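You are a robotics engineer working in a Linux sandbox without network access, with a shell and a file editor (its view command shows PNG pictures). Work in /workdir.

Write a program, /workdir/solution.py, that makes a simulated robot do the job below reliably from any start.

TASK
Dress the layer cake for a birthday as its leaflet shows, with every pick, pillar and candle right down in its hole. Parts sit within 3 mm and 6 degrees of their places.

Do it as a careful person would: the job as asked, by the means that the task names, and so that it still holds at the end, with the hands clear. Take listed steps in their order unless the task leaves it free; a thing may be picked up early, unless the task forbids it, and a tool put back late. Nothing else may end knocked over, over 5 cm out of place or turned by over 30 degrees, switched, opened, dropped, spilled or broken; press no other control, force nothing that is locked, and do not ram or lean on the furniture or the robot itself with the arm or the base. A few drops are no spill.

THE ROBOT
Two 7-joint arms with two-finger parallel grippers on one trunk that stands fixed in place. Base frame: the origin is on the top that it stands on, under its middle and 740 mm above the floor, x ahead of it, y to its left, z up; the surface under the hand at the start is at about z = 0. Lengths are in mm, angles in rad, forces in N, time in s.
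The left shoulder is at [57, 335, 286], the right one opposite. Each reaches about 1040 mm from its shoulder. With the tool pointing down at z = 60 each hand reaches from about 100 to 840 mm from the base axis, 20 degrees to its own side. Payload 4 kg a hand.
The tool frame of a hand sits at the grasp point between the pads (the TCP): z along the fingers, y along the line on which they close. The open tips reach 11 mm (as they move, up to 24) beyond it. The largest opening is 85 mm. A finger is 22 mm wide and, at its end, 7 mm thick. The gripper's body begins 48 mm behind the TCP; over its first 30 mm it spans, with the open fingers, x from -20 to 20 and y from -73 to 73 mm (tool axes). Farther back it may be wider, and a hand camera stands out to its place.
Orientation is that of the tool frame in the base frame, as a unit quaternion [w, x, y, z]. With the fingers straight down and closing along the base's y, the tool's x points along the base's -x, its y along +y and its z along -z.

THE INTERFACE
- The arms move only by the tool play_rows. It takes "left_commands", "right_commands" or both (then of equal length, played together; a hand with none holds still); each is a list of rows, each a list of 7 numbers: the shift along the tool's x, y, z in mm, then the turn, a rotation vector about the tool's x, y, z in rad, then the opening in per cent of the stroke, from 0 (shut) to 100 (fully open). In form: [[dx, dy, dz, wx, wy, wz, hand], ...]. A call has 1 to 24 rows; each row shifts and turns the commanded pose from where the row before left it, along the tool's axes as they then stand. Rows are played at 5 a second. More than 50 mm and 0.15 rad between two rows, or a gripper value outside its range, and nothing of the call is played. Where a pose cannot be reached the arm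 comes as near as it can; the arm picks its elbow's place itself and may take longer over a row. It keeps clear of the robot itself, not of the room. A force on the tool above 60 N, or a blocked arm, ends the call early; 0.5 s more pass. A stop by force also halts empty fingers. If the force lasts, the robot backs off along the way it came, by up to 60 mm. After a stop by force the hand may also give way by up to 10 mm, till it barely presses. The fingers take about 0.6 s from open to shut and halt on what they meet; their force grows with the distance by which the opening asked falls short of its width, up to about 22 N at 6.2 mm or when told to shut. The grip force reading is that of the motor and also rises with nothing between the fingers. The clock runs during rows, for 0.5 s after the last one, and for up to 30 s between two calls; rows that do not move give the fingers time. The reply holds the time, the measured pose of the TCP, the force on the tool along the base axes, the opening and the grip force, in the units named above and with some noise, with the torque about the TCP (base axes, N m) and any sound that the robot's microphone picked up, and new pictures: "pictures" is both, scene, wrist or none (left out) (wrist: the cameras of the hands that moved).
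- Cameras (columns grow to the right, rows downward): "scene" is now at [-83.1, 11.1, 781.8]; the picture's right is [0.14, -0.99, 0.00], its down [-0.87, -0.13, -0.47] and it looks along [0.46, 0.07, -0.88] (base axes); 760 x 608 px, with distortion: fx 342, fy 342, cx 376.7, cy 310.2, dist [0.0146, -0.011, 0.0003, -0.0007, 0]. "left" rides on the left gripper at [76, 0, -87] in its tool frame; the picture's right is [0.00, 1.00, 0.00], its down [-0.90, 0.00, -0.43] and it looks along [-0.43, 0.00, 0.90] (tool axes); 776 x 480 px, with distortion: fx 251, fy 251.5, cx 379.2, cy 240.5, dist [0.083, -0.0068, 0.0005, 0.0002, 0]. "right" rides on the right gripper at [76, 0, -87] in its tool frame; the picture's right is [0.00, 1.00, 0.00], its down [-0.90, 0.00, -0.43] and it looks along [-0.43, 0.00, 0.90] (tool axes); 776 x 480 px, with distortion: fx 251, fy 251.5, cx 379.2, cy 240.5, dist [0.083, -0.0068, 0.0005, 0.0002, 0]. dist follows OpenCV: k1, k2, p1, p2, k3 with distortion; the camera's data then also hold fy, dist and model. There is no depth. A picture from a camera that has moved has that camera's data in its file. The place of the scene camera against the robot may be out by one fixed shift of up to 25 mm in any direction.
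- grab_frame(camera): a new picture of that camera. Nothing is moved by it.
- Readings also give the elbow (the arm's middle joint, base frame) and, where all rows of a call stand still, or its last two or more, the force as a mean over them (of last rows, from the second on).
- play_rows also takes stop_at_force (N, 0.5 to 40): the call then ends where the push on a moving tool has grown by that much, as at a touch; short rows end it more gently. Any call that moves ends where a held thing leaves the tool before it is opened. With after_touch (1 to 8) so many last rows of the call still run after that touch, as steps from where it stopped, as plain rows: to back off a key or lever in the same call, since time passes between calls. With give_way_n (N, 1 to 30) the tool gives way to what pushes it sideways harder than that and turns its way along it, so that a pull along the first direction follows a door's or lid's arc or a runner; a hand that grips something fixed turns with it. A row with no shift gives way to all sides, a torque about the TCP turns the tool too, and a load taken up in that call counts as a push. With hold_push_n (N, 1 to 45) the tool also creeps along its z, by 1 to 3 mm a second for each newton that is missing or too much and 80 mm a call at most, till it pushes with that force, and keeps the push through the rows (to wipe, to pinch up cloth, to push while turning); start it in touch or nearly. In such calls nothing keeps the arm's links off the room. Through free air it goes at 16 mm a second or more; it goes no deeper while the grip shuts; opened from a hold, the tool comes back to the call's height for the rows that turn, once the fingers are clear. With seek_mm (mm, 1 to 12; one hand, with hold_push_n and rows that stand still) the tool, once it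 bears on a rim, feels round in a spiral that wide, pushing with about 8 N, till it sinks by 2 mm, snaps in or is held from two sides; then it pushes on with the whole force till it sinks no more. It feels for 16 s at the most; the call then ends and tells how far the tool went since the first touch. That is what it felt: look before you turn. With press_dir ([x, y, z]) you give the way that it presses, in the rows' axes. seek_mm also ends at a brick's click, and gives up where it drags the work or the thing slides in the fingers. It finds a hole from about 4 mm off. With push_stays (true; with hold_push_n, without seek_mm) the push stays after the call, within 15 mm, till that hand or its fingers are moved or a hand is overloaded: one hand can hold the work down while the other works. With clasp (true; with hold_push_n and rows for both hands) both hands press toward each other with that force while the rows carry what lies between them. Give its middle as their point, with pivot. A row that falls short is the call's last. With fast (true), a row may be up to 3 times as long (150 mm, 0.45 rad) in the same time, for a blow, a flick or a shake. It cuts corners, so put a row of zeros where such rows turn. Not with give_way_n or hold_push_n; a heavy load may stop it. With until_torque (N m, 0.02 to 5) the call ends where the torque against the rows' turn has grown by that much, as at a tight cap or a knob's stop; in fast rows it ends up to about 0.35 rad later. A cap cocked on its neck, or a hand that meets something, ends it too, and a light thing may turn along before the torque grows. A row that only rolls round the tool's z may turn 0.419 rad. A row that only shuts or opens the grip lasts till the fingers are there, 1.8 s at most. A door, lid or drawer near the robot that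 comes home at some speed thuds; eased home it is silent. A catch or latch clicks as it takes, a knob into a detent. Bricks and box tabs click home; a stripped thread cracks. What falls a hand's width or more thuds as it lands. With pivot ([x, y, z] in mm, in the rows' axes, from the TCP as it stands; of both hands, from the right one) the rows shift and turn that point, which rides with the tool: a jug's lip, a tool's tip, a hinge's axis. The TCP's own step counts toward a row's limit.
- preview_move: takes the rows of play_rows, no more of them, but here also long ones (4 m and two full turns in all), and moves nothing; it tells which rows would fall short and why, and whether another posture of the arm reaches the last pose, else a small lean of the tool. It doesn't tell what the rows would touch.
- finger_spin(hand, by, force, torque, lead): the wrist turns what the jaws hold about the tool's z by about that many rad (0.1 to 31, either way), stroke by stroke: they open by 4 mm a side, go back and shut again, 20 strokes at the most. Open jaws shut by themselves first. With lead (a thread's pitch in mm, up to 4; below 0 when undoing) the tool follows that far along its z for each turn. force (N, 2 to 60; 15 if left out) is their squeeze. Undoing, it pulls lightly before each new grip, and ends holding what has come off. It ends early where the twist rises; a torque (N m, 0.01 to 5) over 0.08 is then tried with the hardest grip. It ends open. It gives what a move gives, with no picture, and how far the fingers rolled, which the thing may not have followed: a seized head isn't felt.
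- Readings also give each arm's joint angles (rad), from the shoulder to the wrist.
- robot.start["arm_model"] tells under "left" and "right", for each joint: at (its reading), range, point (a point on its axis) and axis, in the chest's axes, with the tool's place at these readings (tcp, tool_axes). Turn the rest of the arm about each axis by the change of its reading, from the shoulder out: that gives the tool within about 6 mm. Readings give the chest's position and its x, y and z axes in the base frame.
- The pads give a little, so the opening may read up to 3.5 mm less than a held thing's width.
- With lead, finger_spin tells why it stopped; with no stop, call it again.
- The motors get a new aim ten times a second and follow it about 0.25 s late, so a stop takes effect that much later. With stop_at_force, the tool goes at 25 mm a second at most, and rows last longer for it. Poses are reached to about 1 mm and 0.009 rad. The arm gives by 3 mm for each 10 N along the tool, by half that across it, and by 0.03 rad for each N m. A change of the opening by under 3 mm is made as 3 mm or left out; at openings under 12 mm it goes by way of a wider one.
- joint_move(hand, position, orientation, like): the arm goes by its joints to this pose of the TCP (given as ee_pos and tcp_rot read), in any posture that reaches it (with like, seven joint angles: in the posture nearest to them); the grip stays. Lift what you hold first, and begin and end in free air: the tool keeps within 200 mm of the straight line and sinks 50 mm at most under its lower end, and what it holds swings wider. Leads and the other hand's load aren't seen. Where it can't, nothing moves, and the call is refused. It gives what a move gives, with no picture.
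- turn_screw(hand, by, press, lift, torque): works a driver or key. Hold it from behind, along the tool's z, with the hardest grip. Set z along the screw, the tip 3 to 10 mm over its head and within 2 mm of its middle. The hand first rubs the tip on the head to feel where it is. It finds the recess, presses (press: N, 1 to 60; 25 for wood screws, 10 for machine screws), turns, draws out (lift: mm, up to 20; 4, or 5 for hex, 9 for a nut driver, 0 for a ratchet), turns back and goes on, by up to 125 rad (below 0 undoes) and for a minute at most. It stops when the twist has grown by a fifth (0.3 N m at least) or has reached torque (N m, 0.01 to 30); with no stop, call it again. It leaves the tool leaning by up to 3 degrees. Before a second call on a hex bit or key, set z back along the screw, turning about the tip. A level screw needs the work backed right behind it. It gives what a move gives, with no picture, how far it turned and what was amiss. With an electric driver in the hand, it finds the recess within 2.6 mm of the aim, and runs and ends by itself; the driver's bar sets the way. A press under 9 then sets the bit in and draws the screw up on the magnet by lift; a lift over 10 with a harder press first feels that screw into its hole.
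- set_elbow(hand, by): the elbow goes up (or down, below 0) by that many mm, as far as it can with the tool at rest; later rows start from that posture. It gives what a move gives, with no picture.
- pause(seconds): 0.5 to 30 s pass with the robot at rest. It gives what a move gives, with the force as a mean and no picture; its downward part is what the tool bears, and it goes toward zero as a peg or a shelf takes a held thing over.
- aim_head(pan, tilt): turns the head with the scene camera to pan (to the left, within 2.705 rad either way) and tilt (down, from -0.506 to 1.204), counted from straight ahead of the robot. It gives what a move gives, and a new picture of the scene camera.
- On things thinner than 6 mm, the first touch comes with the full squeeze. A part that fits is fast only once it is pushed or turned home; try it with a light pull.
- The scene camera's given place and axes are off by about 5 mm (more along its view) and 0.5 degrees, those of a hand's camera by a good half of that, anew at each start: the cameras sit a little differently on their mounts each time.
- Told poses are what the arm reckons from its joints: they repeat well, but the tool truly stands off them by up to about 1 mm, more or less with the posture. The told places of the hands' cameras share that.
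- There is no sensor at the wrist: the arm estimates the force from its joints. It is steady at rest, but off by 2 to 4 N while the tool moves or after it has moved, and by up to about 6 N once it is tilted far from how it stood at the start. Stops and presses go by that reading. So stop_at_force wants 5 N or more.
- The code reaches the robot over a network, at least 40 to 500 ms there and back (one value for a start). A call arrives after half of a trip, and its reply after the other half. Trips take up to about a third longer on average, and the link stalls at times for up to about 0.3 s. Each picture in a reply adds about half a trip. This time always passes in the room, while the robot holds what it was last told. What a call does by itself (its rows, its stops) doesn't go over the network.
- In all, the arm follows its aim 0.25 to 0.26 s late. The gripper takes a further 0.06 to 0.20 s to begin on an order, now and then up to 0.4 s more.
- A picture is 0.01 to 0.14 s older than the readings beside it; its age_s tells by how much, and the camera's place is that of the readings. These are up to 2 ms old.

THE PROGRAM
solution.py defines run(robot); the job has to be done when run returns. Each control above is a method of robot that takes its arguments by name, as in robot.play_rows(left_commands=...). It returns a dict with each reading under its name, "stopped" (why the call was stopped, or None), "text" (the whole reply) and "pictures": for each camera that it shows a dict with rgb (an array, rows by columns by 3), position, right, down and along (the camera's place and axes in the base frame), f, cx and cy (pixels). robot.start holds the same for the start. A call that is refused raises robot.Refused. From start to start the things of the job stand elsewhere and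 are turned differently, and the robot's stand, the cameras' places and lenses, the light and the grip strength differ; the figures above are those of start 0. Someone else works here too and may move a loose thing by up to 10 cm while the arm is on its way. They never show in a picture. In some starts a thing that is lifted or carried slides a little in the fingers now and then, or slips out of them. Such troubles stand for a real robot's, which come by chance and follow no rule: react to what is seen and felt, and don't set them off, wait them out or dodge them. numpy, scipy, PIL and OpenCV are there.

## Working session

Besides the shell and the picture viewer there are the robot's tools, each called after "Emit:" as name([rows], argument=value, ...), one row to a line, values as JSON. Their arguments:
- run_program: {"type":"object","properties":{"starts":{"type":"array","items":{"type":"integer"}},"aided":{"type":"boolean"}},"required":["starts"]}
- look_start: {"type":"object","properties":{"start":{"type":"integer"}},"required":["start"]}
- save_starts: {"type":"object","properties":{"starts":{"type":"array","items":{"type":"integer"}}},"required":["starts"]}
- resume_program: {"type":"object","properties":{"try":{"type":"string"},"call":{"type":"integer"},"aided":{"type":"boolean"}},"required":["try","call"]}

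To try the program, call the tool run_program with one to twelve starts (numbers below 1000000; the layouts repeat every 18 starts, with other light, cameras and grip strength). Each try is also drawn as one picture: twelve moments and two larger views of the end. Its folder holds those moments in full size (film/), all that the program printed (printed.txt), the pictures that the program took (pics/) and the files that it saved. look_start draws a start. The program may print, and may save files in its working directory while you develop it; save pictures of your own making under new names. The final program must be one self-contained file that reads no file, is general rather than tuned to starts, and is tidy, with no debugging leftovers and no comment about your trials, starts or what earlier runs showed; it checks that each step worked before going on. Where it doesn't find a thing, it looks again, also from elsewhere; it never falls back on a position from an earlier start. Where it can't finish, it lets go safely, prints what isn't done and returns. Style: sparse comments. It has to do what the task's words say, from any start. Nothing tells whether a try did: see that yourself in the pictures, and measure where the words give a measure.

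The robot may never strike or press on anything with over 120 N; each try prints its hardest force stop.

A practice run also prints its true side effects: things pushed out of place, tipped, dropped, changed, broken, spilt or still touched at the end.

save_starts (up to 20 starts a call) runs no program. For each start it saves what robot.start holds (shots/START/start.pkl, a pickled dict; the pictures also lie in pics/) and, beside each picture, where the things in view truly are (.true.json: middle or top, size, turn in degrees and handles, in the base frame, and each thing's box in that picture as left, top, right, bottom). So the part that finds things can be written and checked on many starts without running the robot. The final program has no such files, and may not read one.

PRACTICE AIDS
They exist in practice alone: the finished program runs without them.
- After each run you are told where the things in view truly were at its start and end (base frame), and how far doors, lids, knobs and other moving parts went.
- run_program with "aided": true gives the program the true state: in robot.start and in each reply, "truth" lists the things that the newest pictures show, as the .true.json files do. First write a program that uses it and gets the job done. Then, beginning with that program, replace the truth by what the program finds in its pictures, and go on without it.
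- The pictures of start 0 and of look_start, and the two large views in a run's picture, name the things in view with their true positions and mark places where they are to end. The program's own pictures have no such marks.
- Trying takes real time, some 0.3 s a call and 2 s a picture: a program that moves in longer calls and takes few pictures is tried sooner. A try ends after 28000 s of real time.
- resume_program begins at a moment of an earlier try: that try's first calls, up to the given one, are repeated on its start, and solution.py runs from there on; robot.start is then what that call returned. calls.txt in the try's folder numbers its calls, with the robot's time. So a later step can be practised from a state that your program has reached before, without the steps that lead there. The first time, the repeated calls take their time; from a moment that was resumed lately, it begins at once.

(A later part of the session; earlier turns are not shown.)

```bash
cd /workdir && (for n in 7 11; do timeout 560 python dry.py 020 $n v > t/dry_$n.txt 2>&1; done &  for n in 6 10; do timeout 560 python dry.py 020 $n v > t/dry_$n.txt 2>&1; done; wait); for n in 7 11 6 10; do echo "## $n"; grep -E 'bee at|w 4|!!|FAIL|end|Error' t/dry_$n.txt | sed -E 's/ +/ /g' | cut -c1-130; done
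```

```text
## 7
== bee at [185.96 427.23 8. ] yaw 41 tilt 90
 plan right hand over w 4 gap 10.8 [-0.08 0.28 -0.96] [-7.73 0. 23.45] [ 0.97 -0. -0.26]
== bee at [163.77 151.7 7.32] yaw 154 tilt 82
 plan right hand over w 4 gap 13.3 [-0. 0. -1.] [-9.9 0. 21.78] [ 0.99 0. -0.14]
== bee at [328.47 443.46 8. ] yaw -168 tilt 90
 plan left hand over w 4 gap 13.6 [ 0.05 -0.25 -0.97] [-9.66 0. 22.47] [ 0.97 0. -0.26]
== bee at [288.5 483.36 8. ] yaw -43 tilt 90
 plan left hand over w 4 gap 13.7 [-0.18 -0.19 -0.97] [-11.59 -0. 16.77] [ 0.97 -0. 0.26]
== bee at [239.54 186.21 5.83] yaw -42 tilt 79
!! the bee can't be got at
== bee at [239.54 186.21 5.83] yaw -42 tilt 79
!! the bee can't be got at
== bee at [239.54 186.21 5.83] yaw -42 tilt 79
!! the bee can't be got at
== bee at [239.54 186.21 5.83] yaw -42 tilt 79
!! the bee can't be got at
== bee at [239.54 186.21 5.83] yaw -42 tilt 79
!! the bee can't be got at
FAIL bee the bee can't be got at
== bee at [239.54 186.21 5.83] yaw -42 tilt 79
!! the bee can't be got at
== bee at [239.54 186.21 5.83] yaw -42 tilt 79
!! the bee can't be got at
== bee at [239.54 186.21 5.83] yaw -42 tilt 79
!! the bee can't be got at
== bee at [239.54 186.21 5.83] yaw -42 tilt 79
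!! the bee can't be got at
== bee at [239.54 186.21 5.83] yaw -42 tilt 79
!! the bee can't be got at
FAIL bee the bee can't be got at
!! the holder has to be gripped anew
 plan right hand over w 4 gap 11.8 [-0. 0. -1.] [-3.71 0. 17.88] [ 1. -0. -0.]
!! the holder has to be gripped anew
!! no holder is to be seen
!! no holder is to be seen
!! no holder is to be seen
!! no holder is to be seen
FAIL holder no holder is to be seen
!! no holder is to be seen
!! no holder is to be seen
!! no holder is to be seen
!! no holder is to be seen
!! no holder is to be seen
FAIL holder no holder is to be seen
7 end 817 [array([500., 330., 230.]), array([ 473., -180., 340.])] cpu 46
## 11
== bee at [187.33 359.86 8. ] yaw -178 tilt 90
 plan right hand over w 4 gap 4.2 [-0.13 -0.01 -0.99] [-10. 0. 18.88] [1. 0. 0.]
!! the bee can't be brought to its place
!! the bee can't be brought to its place
!! the bee can't be brought to its place
!! the bee has to be gripped anew
== bee at [298.48 531.39 8. ] yaw -34 tilt 90
 plan left hand over w 4 gap 4.5 [-0. 0. -1.] [-12. 0. 17.38] [ 1. -0. -0.]
== bee at [335.89 537.5 9.51] yaw 80 tilt 70
 plan left hand over w 4 gap 12.0 [-0. 0. -1.] [-9.4 0. 24.8] [ 0.94 -0. -0.34]
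== bee at [209.19 479.66 5.83] yaw 149 tilt 79
!! the bee can't be got at
== bee at [520.7 275.61 8. ] yaw -28 tilt 90
!! the bee can't be got at
== bee at [209.19 479.66 5.83] yaw 149 tilt 79
!! the bee can't be got at
== bee at [520.7 275.61 8. ] yaw -28 tilt 90
!! the bee can't be got at
== bee at [209.19 479.66 5.83] yaw 149 tilt 79
!! the bee can't be got at
FAIL bee the bee can't be got at
== bee at [520.7 275.61 8. ] yaw -28 tilt 90
!! the bee can't be got at
== bee at [209.19 479.66 5.83] yaw 149 tilt 79
!! the bee can't be got at
== bee at [520.7 275.61 8. ] yaw -28 tilt 90
!! the bee can't be got at
== bee at [209.19 479.66 5.83] yaw 149 tilt 79
!! the bee can't be got at
== bee at [520.7 275.61 8. ] yaw -28 tilt 90
!! the bee can't be got at
FAIL bee the bee can't be got at
== bee at [209.19 479.66 5.83] yaw 149 tilt 79
!! the bee can't be got at
== bee at [520.7 275.61 8. ] yaw -28 tilt 90
!! the bee can't be got at
== bee at [209.19 479.66 5.83] yaw 149 tilt 79
!! the bee can't be got at
== bee at [520.7 275.61 8. ] yaw -28 tilt 90
!! the bee can't be got at
== bee at [209.19 479.66 5.83] yaw 149 tilt 79
!! the bee can't be got at
FAIL bee the bee can't be got at
== bee at [520.7 275.61 8. ] yaw -28 tilt 90
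!! the bee can't be got at
== bee at [209.19 479.66 5.83] yaw 149 tilt 79
!! the bee can't be got at
== bee at [520.7 275.61 8. ] yaw -28 tilt 90
!! the bee can't be got at
== bee at [209.19 479.66 5.83] yaw 149 tilt 79
!! the bee can't be got at
== bee at [520.7 275.61 8. ] yaw -28 tilt 90
!! the bee can't be got at
FAIL bee the bee can't be got at
 plan left hand over w 4 gap 11.7 [-0. -0. -1.] [-3.71 -0. 17.88] [ 1. 0. -0.]
 plan left hand over w 4 gap 11.7 [-0. 0. -1.] [-3.71 -0. 17.88] [1. 0. 0.]
 plan right hand over w 4 gap 12.2 [-0.13 0.04 -0.99] [-3.71 0. 19.38] [ 1. -0. 0.]
11 end 859 [array([397., 613., 230.]), array([ 473., -180., 340.])] cpu 41
## 6
== bee at [318.48 426.54 8. ] yaw 34 tilt 90
 plan left hand over w 4 gap 15.0 [-0.11 -0.07 -0.99] [-10. -0. 19.88] [ 1. -0. -0.]
== bee at [435.52 293.08 8. ] yaw -165 tilt 90
 plan left hand over w 4 gap 15.0 [-0.13 -0.03 -0.99] [-10. 0. 19.38] [1. 0. 0.]
== bee at [206.74 288.74 8. ] yaw 74 tilt 90
 plan right hand over w 4 gap 12.4 [-0.25 0.07 -0.97] [-9.66 0. 22.47] [ 0.97 0. -0.26]
== bee at [401.11 189.14 8. ] yaw -58 tilt 90
 plan left hand over w 4 gap 10.2 [-0. 0. -1.] [-10. 0. 17.38] [ 1. -0. -0.]
== bee at [499.6 74.79 8. ] yaw -144 tilt 90
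 plan right hand over w 4 gap 3.5 [ 0.25 -0.13 -0.96] [-9.66 0. 23.97] [ 0.97 -0. -0.26]
!! no bee is to be seen
!! no bee is to be seen
!! no bee is to be seen
!! no bee is to be seen
!! no bee is to be seen
FAIL bee no bee is to be seen
!! the pillar has to be gripped anew
!! no pillar is to be seen
!! no pillar is to be seen
!! no pillar is to be seen
!! no pillar is to be seen
!! no pillar is to be seen
FAIL pillar no pillar is to be seen
!! the holder can't be got at
 plan left hand over w 4 gap 10.5 [-0.26 0.02 -0.97] [-3.71 -0. 20.88] [ 1. -0. 0.]
 plan left hand over w 4 gap 11.7 [-0. 0. -1.] [-3.71 -0. 17.88] [ 1. -0. 0.]
!! the holder can't be got at
!! the holder can't be got at
!! the holder can't be got at
!! the holder can't be got at
!! the holder can't be got at
FAIL holder the holder can't be got at
!! the candle has to be gripped anew
!! the candle has to be gripped anew
!! the candle has to be gripped anew
!! no candle is to be seen
!! no candle is to be seen
FAIL candle no candle is to be seen
!! no candle is to be seen
!! no candle is to be seen
!! no candle is to be seen
!! no candle is to be seen
!! no candle is to be seen
FAIL candle no candle is to be seen
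!! no candle is to be seen
!! no candle is to be seen
!! no candle is to be seen
!! no candle is to be seen
!! no candle is to be seen
FAIL candle no candle is to be seen
6 end 942 [array([500., 330., 340.]), array([ 500., -330., 230.])] cpu 73
## 10
== bee at [296.63 509.56 8. ] yaw -11 tilt 90
 plan left hand over w 4 gap 15.0 [-0. 0. -1.] [-10. -0. 18.38] [1. 0. 0.]
== bee at [453.47 129.86 9.51] yaw 140 tilt 70
== bee at [259.91 350.33 8. ] yaw 85 tilt 90
!! the bee can't be got at
== bee at [129.36 140.48 8. ] yaw 121 tilt 90
 plan right hand over w 4 gap 15.0 [-0. 0. -1.] [-8. -0. 17.88] [1. 0. 0.]
== bee at [150.91 181.17 8. ] yaw -79 tilt 90
 plan right hand over w 4 gap 14.5 [-0. 0. -1.] [-8. 0. 17.88] [ 1. -0. -0.]
== bee at [259.91 350.33 8. ] yaw 85 tilt 90
!! the bee can't be got at
== bee at [259.91 350.33 8. ] yaw 85 tilt 90
!! the bee can't be got at
== bee at [259.91 350.33 8. ] yaw 85 tilt 90
!! the bee can't be got at
== bee at [259.91 350.33 8. ] yaw 85 tilt 90
!! the bee can't be got at
== bee at [259.91 350.33 8. ] yaw 85 tilt 90
!! the bee can't be got at
FAIL bee the bee can't be got at
== bee at [259.91 350.33 8. ] yaw 85 tilt 90
!! the bee can't be got at
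== bee at [259.91 350.33 8. ] yaw 85 tilt 90
!! the bee can't be got at
== bee at [259.91 350.33 8. ] yaw 85 tilt 90
!! the bee can't be got at
== bee at [259.91 350.33 8. ] yaw 85 tilt 90
!! the bee can't be got at
== bee at [259.91 350.33 8. ] yaw 85 tilt 90
!! the bee can't be got at
FAIL bee the bee can't be got at
 plan left hand over w 4 gap 12.0 [-0.09 -0.27 -0.96] [-2.21 0. 22.47] [ 0.97 -0. -0.26]
 plan right hand over w 4 gap 11.8 [-0. -0. -1.] [-3.71 0. 17.88] [1. 0. 0.]
!! the holder can't be brought to its place
!! the holder can't be brought to its place
!! the holder can't be brought to its place
!! the holder has to be gripped anew
 plan right hand over w 4 gap 15.0 [-0. -0. -1.] [-3.71 0. 18.38] [ 1. 0. -0.]
!! no holder is to be seen
!! no holder is to be seen
!! no holder is to be seen
!! no holder is to be seen
!! no holder is to be seen
FAIL holder no holder is to be seen
10 end 880 [array([473., 180., 340.]), array([ 473., -180., 340.])] cpu 65
```

```bash
cd /workdir && wc -l src/*.py && cat build.py && cat src/a_math.py src/b_kin.py src/c_things.py
```

```text
   112 src/a_math.py
   135 src/b_kin.py
   174 src/c_things.py
   435 src/d_view.py
   282 src/e_arm.py
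   202 src/f_plan.py
   367 src/g_survey.py
   396 src/h_job.py
  2103 total
import glob,sys,re
src=''.join(open(f).read() for f in sorted(glob.glob('/workdir/src/[a-y]_*.py')))
dev=src+'\n\n'+open('/workdir/xlog.py').read()
open('/workdir/lib.py','w').write(dev)
mode=sys.argv[1] if len(sys.argv)>1 else ''
if mode=='dev': open('/workdir/solution.py','w').write(dev+''.join(open(f).read() for f in sys.argv[2:]))
if mode=='final': open('/workdir/solution.py','w').write(''.join(l for l in src.splitlines(True) if not l.rstrip().endswith('#dev')).rstrip('\n')+'\n')
"""Dresses the layer cake: bees, pillars, plate, hexagon cakes, hive, holders, candles.

Lengths are in mm and angles in rad. A pose is a 4 x 4 matrix in the base frame.
"""
import collections
import contextlib
import functools
import itertools

import cv2
import numpy as np
from scipy import ndimage
from scipy.optimize import least_squares
from scipy.spatial.transform import Rotation

X, Y, Z = np.eye(3)
inv = np.linalg.inv
rad = np.radians


class Trouble(Exception):
    """A step did not work; it may be tried again."""


class NoWay(Trouble):
    """A move was not begun, since no safe way was found."""


# ---------------------------------------------------------------- geometry

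def norm(v):
    return np.sqrt(np.einsum("...i,...i", v, v))


def unit(v):
    return v / np.maximum(norm(v), 1e-9)[..., None]


def stack(*columns):
    return np.stack(np.broadcast_arrays(*columns), -1).astype(float)


def combos(*axes):
    return [a.ravel() for a in np.meshgrid(*axes, indexing="ij")]


def shift(v):
    v = np.asarray(v, float)
    pose = np.zeros(v.shape[:-1] + (4, 4)) + np.eye(4)
    pose[..., :3, 3] = v
    return pose


def turn(axis, angle):
    i, j = {"x": (1, 2), "y": (2, 0), "z": (0, 1)}[axis]
    pose = np.zeros(np.shape(angle) + (4, 4)) + np.eye(4)
    pose[..., i, i] = pose[..., j, j] = np.cos(angle)
    pose[..., j, i] = np.sin(angle)
    pose[..., i, j] = -pose[..., j, i]
    return pose


def frame(origin, z, x):
    origin, z, x = np.broadcast_arrays(origin, unit(np.asarray(z, float)), x)
    x = unit(x - z * np.sum(x * z, -1, keepdims=True))
    pose = shift(origin)
    pose[..., :3, :3] = np.stack([x, np.cross(z, x), z], -1)
    return pose


def upright(x, y, z, yaw):
    return shift(stack(x, y, z)) @ turn("z", yaw)


def heading(angle):
    return stack(np.cos(angle), np.sin(angle), 0)


def yaw_of(pose):
    return np.arctan2(pose[..., 1, 0], pose[..., 0, 0])


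def wrap(angle, period=2 * np.pi):
    return (angle + period / 2) % period - period / 2


def apply(pose, points):
    return points @ np.swapaxes(pose[..., :3, :3], -1, -2) + pose[..., None, :3, 3]


def twist(step):
    """The pose of a shift and a rotation vector."""
    pose = shift(step[..., :3])
    pose[..., :3, :3] = Rotation.from_rotvec(step[..., 3:]).as_matrix()
    return pose


def untwist(pose):
    return np.concatenate([pose[..., :3, 3], Rotation.from_matrix(pose[..., :3, :3]).as_rotvec()], -1)


def line(start, end, step=40.0):
    """Poses on the straight way from start to end, without start."""
    change = untwist(inv(start) @ end)
    count = int(max(norm(change[:3]) / step, norm(change[3:]) / min(0.13, step / 150))) + 1
    return start @ twist(change * np.arange(1, count + 1)[:, None] / count)


def polyline(poses, step=40.0):
    return np.concatenate([line(a, b, step) for a, b in zip(poses, poses[1:])])


# ---------------------------------------------------------------- the arms' kinematics and bulk

UPPER_ARM, FOREARM, WRIST = 420.8, 314.4, 309.5
JOINT_LOW = np.array([-3.054, -2.199, -3.054, 0.2, -3.054, -2.042, -3.054])
JOINT_HIGH = np.array([3.054, 2.199, 3.054, 2.531, 3.054, 2.042, 3.054])
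SWIVELS = np.linspace(-0.6, 1.6, 12)
STROKE = 85.0


def shoulder(side):
    return np.array([60, 330 * side, 285.7])


def links(q, side):
    """The frame of each joint, then that of the tool."""
    frames = [shift(shoulder(side)) @ turn("z", -side * q[..., 0])]
    for offset, axis, angle in (((0, 11.75 * side, 0), "y", q[..., 1]),
                                ((0, 0, 0), "z", side * q[..., 2]),
                                ((0, -12.75 * side, UPPER_ARM), "y", q[..., 3]),
                                ((0, 0, FOREARM), "z", side * q[..., 4]),
                                ((0, 0, 0), "y", q[..., 5]),
                                ((0, 0, WRIST), "z", side * q[..., 6] + np.pi)):
        step = turn(axis, angle)
        step[..., :3, 3] = offset
        frames.append(frames[-1] @ step)
    return frames


def pull(q, side, goal):
    """The least change of the joints that takes the tool to a nearby goal, as in the arm's rows."""
    for _ in range(2):
        frames = np.stack(links(q, side), -3)
        tool = frames[..., -1, :, :]
        axes = frames[..., :3, 2] * (side * np.array([-1, 0, 1, 0, 1, 0, 1]))[:, None]
        axes[..., 1::2, :] = frames[..., 1::2, :3, 1]
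        arms = (tool[..., None, :3, 3] - frames[..., :3, 3]) / 1000
        jacobian = np.concatenate([np.cross(axes, arms), axes], -1)
        spin = np.cross(tool[..., :3, :3], goal[..., :3, :3], axis=-2).sum(-1) / 2
        error = np.concatenate([(goal[..., :3, 3] - tool[..., :3, 3]) / 1000, spin], -1)
        square = np.swapaxes(jacobian, -1, -2) @ jacobian + 1e-6 * np.eye(6)
        q = q + (jacobian @ np.linalg.solve(square, error[..., None]))[..., 0]
    return q


def track(q, side, poses):
    return np.array(list(itertools.accumulate(poses, lambda at, goal: pull(at, side, goal), initial=q))[1:])


def postures(pose, side):
    """Rough joint angles for a pose of the tool, one set for each swivel of the elbow."""
    pose = pose[..., None, :, :]
    reach = pose[..., :3, 3] - WRIST * pose[..., :3, 2] - shoulder(side)
    far, out = norm(reach), unit(reach)
    bend = np.arccos(np.clip((far ** 2 - UPPER_ARM ** 2 - FOREARM ** 2) / (2 * UPPER_ARM * FOREARM), -1, 1))
    rise = np.arctan2(FOREARM * np.sin(bend), UPPER_ARM + FOREARM * np.cos(bend))[..., None]
    up = unit(Z - out * out[..., 2:])
    up = up * np.cos(SWIVELS)[:, None] + side * np.cross(up, out) * np.sin(SWIVELS)[:, None]
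    elbow = out * np.cos(rise) + up * np.sin(rise)
    pan, lean = np.arctan2(elbow[..., 1], elbow[..., 0]), np.arccos(np.clip(elbow[..., 2], -1, 1))
    upper = turn("z", pan) @ turn("y", lean)
    hinge = (np.cross(up, out)[..., None, :] @ upper[..., :3, :3])[..., 0, :]
    roll = np.arctan2(-hinge[..., 0], hinge[..., 1])
    rest = np.swapaxes(upper @ turn("z", roll) @ turn("y", bend), -1, -2) @ pose @ turn("z", np.pi)
    return stack(-side * pan, lean, side * roll, bend, side * np.arctan2(rest[..., 1, 2], rest[..., 0, 2]),
                 np.arccos(np.clip(rest[..., 2, 2], -1, 1)), side * np.arctan2(rest[..., 2, 1], -rest[..., 2, 0]))


def slack(q):
    return np.minimum(q - JOINT_LOW, JOINT_HIGH - q).min(-1)


def strain(q, side):
    """How awkward a posture is: joints near their ends, the elbow far from up and outward."""
    frames = links(q, side)
    out = unit(frames[4][..., :3, 3] - shoulder(side))
    elbow, up = frames[3][..., :3, 3] - shoulder(side), unit(Z - out * out[..., 2:])
    swivel = np.arctan2(side * np.sum(elbow * np.cross(up, out), -1), np.sum(elbow * up, -1))
    ends = np.maximum(0.5 - np.minimum(q - JOINT_LOW, JOINT_HIGH - q), 0)
    return (swivel - 0.5) ** 2 + 16 * (ends ** 2).sum(-1) + 50 * (slack(q) < 0.2)


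def finger_reach(width):
    return np.sqrt(57.5 ** 2 - (width / 2 - 5.7) ** 2) - 33


def balls_along(start, end, radius, count):
    return np.c_[np.linspace(start, end, count), np.full(count, radius)]


@functools.lru_cache(maxsize=None)
def hand_balls(width):
    """Rows of x, y, z, radius in the tool's frame; the two pads come first."""
    gap, tip = width / 2, finger_reach(width)
    pad = [balls_along((-8, gap + 3.7, tip - back), (8, gap + 3.7, tip - back), 3.7, 4) for back in (3.5, 9, 15, 22, 30)]
    pad += [balls_along((-10, gap + out, tip - 1), (10, gap + out, tip - 1), 1, 5) for out in (1, 6.5)]
    finger = []
    for x in (-1, 1):
        knuckle = np.array([7 * x, gap + 25.5, tip - 51])
        finger += [balls_along((6.5 * x, gap + 7, tip - 11), (6 * x, gap + 8, tip - 35), 5.5, 5),
                   balls_along((7 * x, gap + 9, tip - 40), knuckle, 7, 4),
                   balls_along(knuckle, (7 * x, 56 + width / 14, -64 - width / 3.5), 7, 6),
                   balls_along((13 * x, gap + 7.5, tip - 44.5), (13 * x, 13.2, -77.5), 7.5, 6)]
    body = [balls_along((0, -28, z), (0, 28, z), 18, 5) for z in (-64, -86)]
    body += [balls_along((0, 0, -118), (0, 0, -135), 41, 2), balls_along((0, 0, -165), (0, 0, -WRIST), 50, 5),
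             balls_along((-42, 0, -94), (-42, 0, -110), 22, 2), balls_along((45, 0, -104), (84, 0, -97), 22, 4),
             balls_along((58, -28, -161), (58, 28, -161), 27, 4)]
    return np.concatenate([np.vstack(part) * [1, y, 1, 1] for part in (pad, finger) for y in (-1, 1)] + body)


PAD_BALLS = 60


def place_balls(pose, balls):
    centres = apply(pose, balls[:, :3])
    return np.concatenate([centres, np.broadcast_to(balls[:, 3:], centres.shape[:-1] + (1,))], -1)


def limb_balls(q, side):
    """Balls for the forearm, then for the upper arm."""
    frames = links(q, side)
    return np.concatenate([place_balls(frames[3], balls_along((0, 0, FOREARM), (0, 0, 0), 56, 7)),
                           place_balls(frames[2], balls_along((0, 0, UPPER_ARM), (0, 0, 0), 64, 8))], -2)


def ball_gap(balls, others):
    """The least distance of each set of balls from one other set."""
    gaps = np.full(balls.shape[:-1], 200.0)
    low, high = (others[:, :3] - others[:, 3:]).min(0), (others[:, :3] + others[:, 3:]).max(0)
    near = norm(balls[..., :3] - np.clip(balls[..., :3], low, high)) - balls[..., 3] < 60
    own = balls[near]
    square = (own[:, :3] ** 2).sum(1)[:, None] + (others[:, :3] ** 2).sum(1) - 2 * own[:, :3] @ others[:, :3].T
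    gaps[near] = (np.sqrt(np.maximum(square, 0)) - others[:, 3]).min(1) - own[:, 3]
    return gaps.min(-1)


# ---------------------------------------------------------------- the things

class Solid:
    """A box, or a cylinder about its z, that the hands must keep clear of."""

    def __init__(self, pose, half, is_round=False):
        self.pose, self.half, self.is_round = pose, np.array(half, float), is_round
        rim = (lathe((-half[2], half[0]), (half[2], half[0])) if is_round
               else grid(*[np.linspace(-size, size, int(np.clip(size / 25, 2, 9))) for size in half]))
        self.skin = apply(pose, rim)

    def distance(self, points, pose):
        pose = pose @ self.pose
        x, y, z = np.abs(pose[:3, :3].T @ (points - pose[:3, 3]).T)
        if self.is_round:
            x, y = np.sqrt(x * x + y * y), -1e3
        x, y, z = x - self.half[0], y - self.half[1], z - self.half[2]
        outside = np.sqrt(np.maximum(x, 0) ** 2 + np.maximum(y, 0) ** 2 + np.maximum(z, 0) ** 2)
        return outside + np.minimum(np.maximum(np.maximum(x, y), z), 0)


def block(low, high, pose=np.eye(4)):
    return Solid(pose @ shift(np.add(low, high) / 2), np.subtract(high, low) / 2)


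def rod(low, high, radius, pose=np.eye(4)):
    return Solid(pose @ shift(Z * (low + high) / 2), (radius, radius, (high - low) / 2), True)


def ring(z, radius, sides=24, centre=(0, 0, 0), phase=0.0):
    return heading(phase + np.arange(sides) * 2 * np.pi / sides) * radius + Z * z + centre


def lathe(*profile, sides=24):
    return np.vstack([ring(z, radius, sides) for z, radius in profile])


def corners(low, high):
    return stack(*combos(*zip(low, high)))


def grid(xs, ys, zs):
    return stack(*combos(xs, ys, zs))


class Kind:
    """A sort of thing, in its own frame.

    hulls are the convex pieces of its outline and marks are flat, anticlockwise outlines on it, each
    with its colour; dots are points with the colour that shows there and the weight of that."""

    def __init__(self, name, solids, hulls=(), marks=(), dots=(), symmetry=0):
        self.name, self.solids, self.hulls, self.marks, self.dots = name, solids, hulls, marks, dots
        self.symmetry = symmetry
        points = np.vstack([solid.skin for solid in solids])
        self.bounds = block(points.min(0), points.max(0))
        self.centre, self.radius = self.bounds.pose[:3, 3], norm(self.bounds.half)
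        skin = np.vstack([points for points, _ in hulls]) if hulls else points
        skin = skin[np.unique(np.round(skin / 6), axis=0, return_index=True)[1]]
        self.balls = np.c_[skin, np.ones(len(skin))]


def rack(x, y, z):
    edge = np.vstack([grid((-1, 1), np.linspace(-1, 1, 7), 0), grid(np.linspace(-1, 1, 7), (-1, 1), 0)])
    return Kind("rack", [block((-x, -y, 0), (x, y, z))], [(corners((-x, -y, 0), (x, y, z)), "tan")],
                dots=[(edge * [x - 5, y - 5, 0] + Z * level, "tan", 0.5) for level in (5, z)]
                + [(edge * [x + 12, y + 12, 0] + Z * z, "tan", -0.5)], symmetry=2)


CAKE_TOP, PLATE_TOP, HEX_TOP = 78.0, 13.5, 36.0
BEE_HOLES = ring(CAKE_TOP, 92, 6, phase=np.pi / 6)
PILLAR_HOLES = ring(CAKE_TOP, 46, 3)
CELLS = ring(PLATE_TOP, 42, 3)
CREAM = [(4.2, 7.5), (14, 18.7), (23.2, 27.8)]
BEE_BODY = shift(39 * Z) @ turn("y", np.pi / 2)
FACE = turn("y", rad(33.6))

CAKE = Kind("cake", [rod(0, CAKE_TOP, 110), rod(0, 4, 125)], [(lathe((4, 110), (CAKE_TOP, 110), sides=72), "tan")],
            [(ring(0, 6.4, centre=c), "white") for c in BEE_HOLES]
            + [(ring(0, 10.4, centre=c), "white") for c in PILLAR_HOLES],
            [(lathe((CAKE_TOP, 20), (CAKE_TOP, 70), (CAKE_TOP, 104), (15, 104)), "tan", 1),
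             (ring(CAKE_TOP, 122), "tan", -0.4), (np.vstack([PILLAR_HOLES, BEE_HOLES]), "tan", -0.4)], symmetry=3)
CAKE_SHAPE = Kind("cake", CAKE.solids, CAKE.hulls)
BEE = Kind("bee", [rod(0, 26, 2), rod(26, 32, 4.5), rod(-14, 14, 8, BEE_BODY), block((-5, -8, 45), (5, 8, 50))],
           [(lathe((0, 0.8), (4.5, 2), (26, 2)), "white"), (lathe((26, 4.5), (31, 4.5)), "white"),
            (apply(BEE_BODY, lathe(*[(14 * np.cos(a), 8 * np.sin(a) ** 0.6) for a in rad(np.arange(10, 171, 20))])), "bee"),
            (lathe((46, 7.5), (50, 7.5), sides=12), None)],
           dots=[(apply(BEE_BODY, lathe((-9, 4), (0, 5), (9, 4), sides=4)), "bee", 1),
                 (grid(0, 0, np.arange(3, 30, 2.5)), "white", 1)], symmetry=2)
HOLDER = Kind("holder", [rod(0, 18, 2), rod(18, 33, 8.3)],
              [(lathe((0, 0.8), (4, 2), (18, 2)), "white"), (lathe((18, 6.5), (21, 7.5), (30, 7.5)), "white"),
               (lathe((30, 7.5), (33, 9)), "white")], [(ring(33, 4.4), "dark")],
              [(lathe((20.5, 5), (26, 5), (31, 6), sides=6), "white", 1.2), (grid(0, 0, np.arange(3, 18, 2)), "white", 0.8),
               (grid(0, 0, (-10, -6, 42, 46)), "white", -0.8)])
PILLAR = Kind("pillar", [rod(0, 35, 6), rod(35, 41, 11), rod(41, 81, 8), rod(81, 86, 11)],
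              [(lathe((0, 3), (7, 6), (35, 6)), "white"), (lathe((35, 11), (39.5, 11), (42, 8)), "white"),
               (lathe((42, 8), (79, 8)), "white"), (lathe((79, 8), (83, 11), (86, 11)), "white")],
              [(ring(86, 4.7), "dark")],
              [(lathe((4, 1), (14, 3), (25, 3), (37.5, 8), (50, 5.5), (62, 5.5), (74, 5.5), (84, 8), sides=6), "white", 2)])
CANDLE = Kind("candle", [rod(0, 59, 4)], [(lathe((0, 3), (2, 4), (51, 4), (55.3, 1.4)), "blue")],
              dots=[(lathe(*[(z, 2) for z in range(2, 51, 6)], sides=3), "blue", 2)])
HIVE = Kind("hive", [rod(0, 34, 16)],
            [(lathe((0, 16), (10, 16), (17, 15.2), (24, 12.8), (29.3, 9.3), (32.7, 5), (34, 1)), "orange")],
            dots=[(lathe((3, 14), (17, 13.5), (29, 8), sides=8), "orange", 2)])
HEXAGON = Kind("hexagon cake", [block((-14.5, -25, 0), (14.5, 25, HEX_TOP), turn("z", a)) for a in rad([0, 60, 120])],
               [(lathe((0, 28.7), (34.8, 28.7), (HEX_TOP, 27.5), sides=6), "tan")],
               [(ring(HEX_TOP, 2.6), "dark")] + [(apply(side, grid(24.85, (-14, 14), layer)[[0, 2, 3, 1]]), "white")
                                                 for side in turn("z", rad(np.arange(30, 360, 60))) for layer in CREAM],
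               [(lathe((4, 25), (HEX_TOP, 25), sides=6), "tan", 1), (ring(HEX_TOP, 32, 6, phase=np.pi / 6), "tan", -0.5)],
               symmetry=6)
SQUEEZED_HEXAGON = Kind(HEXAGON.name, HEXAGON.solids, *[[(points * [1, 0.9, 1], *rest) for points, *rest in part]
                                                        for part in (HEXAGON.hulls, HEXAGON.marks, HEXAGON.dots)])
PLATE = Kind("plate", [rod(0, 18, 77), rod(18, 73, 6)],
             [(lathe((9.5, 77), (PLATE_TOP, 77), sides=60), "orange"), (lathe((PLATE_TOP, 6), (73, 6)), None)],
             [(ring(2.2, 31.2, 6, c), "line") for c in CELLS],
             [(lathe((PLATE_TOP, 72), (PLATE_TOP, 40)), "orange", 1), (ring(PLATE_TOP, 86), "orange", -0.5),
              (np.vstack([ring(2.2, 27, 6, c, np.pi / 6) for c in CELLS]), "line", 1)], symmetry=3)
BIG_RACK, SMALL_RACK = rack(70, 75, 42), rack(40, 70, 28)
WALL = block((160, -3000, 0), (1000, 3000, 2000))
WORK_PLACE = np.array([810, 1140, 0])
NEXT_PLACE = Kind("next work place", [block((0, 1230, 0), (900, 3000, 280))])
LEAFLET = Kind("leaflet", [block((0, -220, 0), (200, 220, 308), FACE), WALL],
               [(apply(FACE, corners((0, -210, 0), (0, 210, 297))), "paper")],
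               dots=[(apply(FACE, grid(0, (-195, -160, -30, 0, 30, 160, 195), (14, 50, 90))), "paper", 1),
                     (grid(-16, np.linspace(-200, 200, 9), 0), "table", 0.6),
                     (apply(FACE, grid(0, (-228, 228), (14, 50, 90))), "table", 0.6)], symmetry=1)
TRUNK = Kind("trunk", [rod(0, 45, 50), block((-92, -30, 40), (77, 30, 122)),
                       block((-32, -18, 0), (32, 18, 550), shift((-17, 0, 115)) @ turn("y", rad(-15)))]
             + [rod(*size, shift((60, 330 * side, 0))) for side in (-1, 1) for size in ((0, 240, 54), (240, 335, 72))])
HEAD = Kind("head", [block((-240, -110, 630), (-20, 110, 870))])


class Thing:
    """level is the height of what a loose thing rests on, and merit tells how sure its pose is."""

    def __init__(self, kind, pose):
        self.kind, self.pose = kind, pose
        self.placed, self.failures = False, 0
        self.level, self.merit = None, 0
        self.views, self.riders = [], []

    @property
    def centre(self):
        return self.pose[:3, :3] @ self.kind.centre + self.pose[:3, 3]

    def move_to(self, pose):
        """Takes the things that are mounted on it along."""
        for rider in self.riders:
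            rider.move_to(pose @ inv(self.pose) @ rider.pose)
        self.pose = pose


def distance(points, things, radii=0.0, far=60.0):
    """How far balls are from the nearest of the things, up to far."""
    flat = points.reshape(-1, 3)
    radii = np.broadcast_to(radii, points.shape[:-1]).ravel()
    gaps, squares = np.full(len(flat), far), np.einsum("ij,ij->i", flat, flat)
    for thing in things:
        centre = thing.centre
        near = np.flatnonzero(squares - flat @ (2 * centre) + centre @ centre < (thing.kind.radius + far + radii) ** 2)
        if len(near):
            gap = np.min([solid.distance(flat[near], thing.pose) for solid in thing.kind.solids], 0)
            gaps[near] = np.minimum(gaps[near], gap - radii[near])
    return gaps.reshape(points.shape[:-1])


def room(balls, things, far=60.0):
    return distance(balls[..., :3], things, balls[..., 3], far).min(-1)


def height(balls):
    return (balls[..., 2] - balls[..., 3]).min(-1)
```

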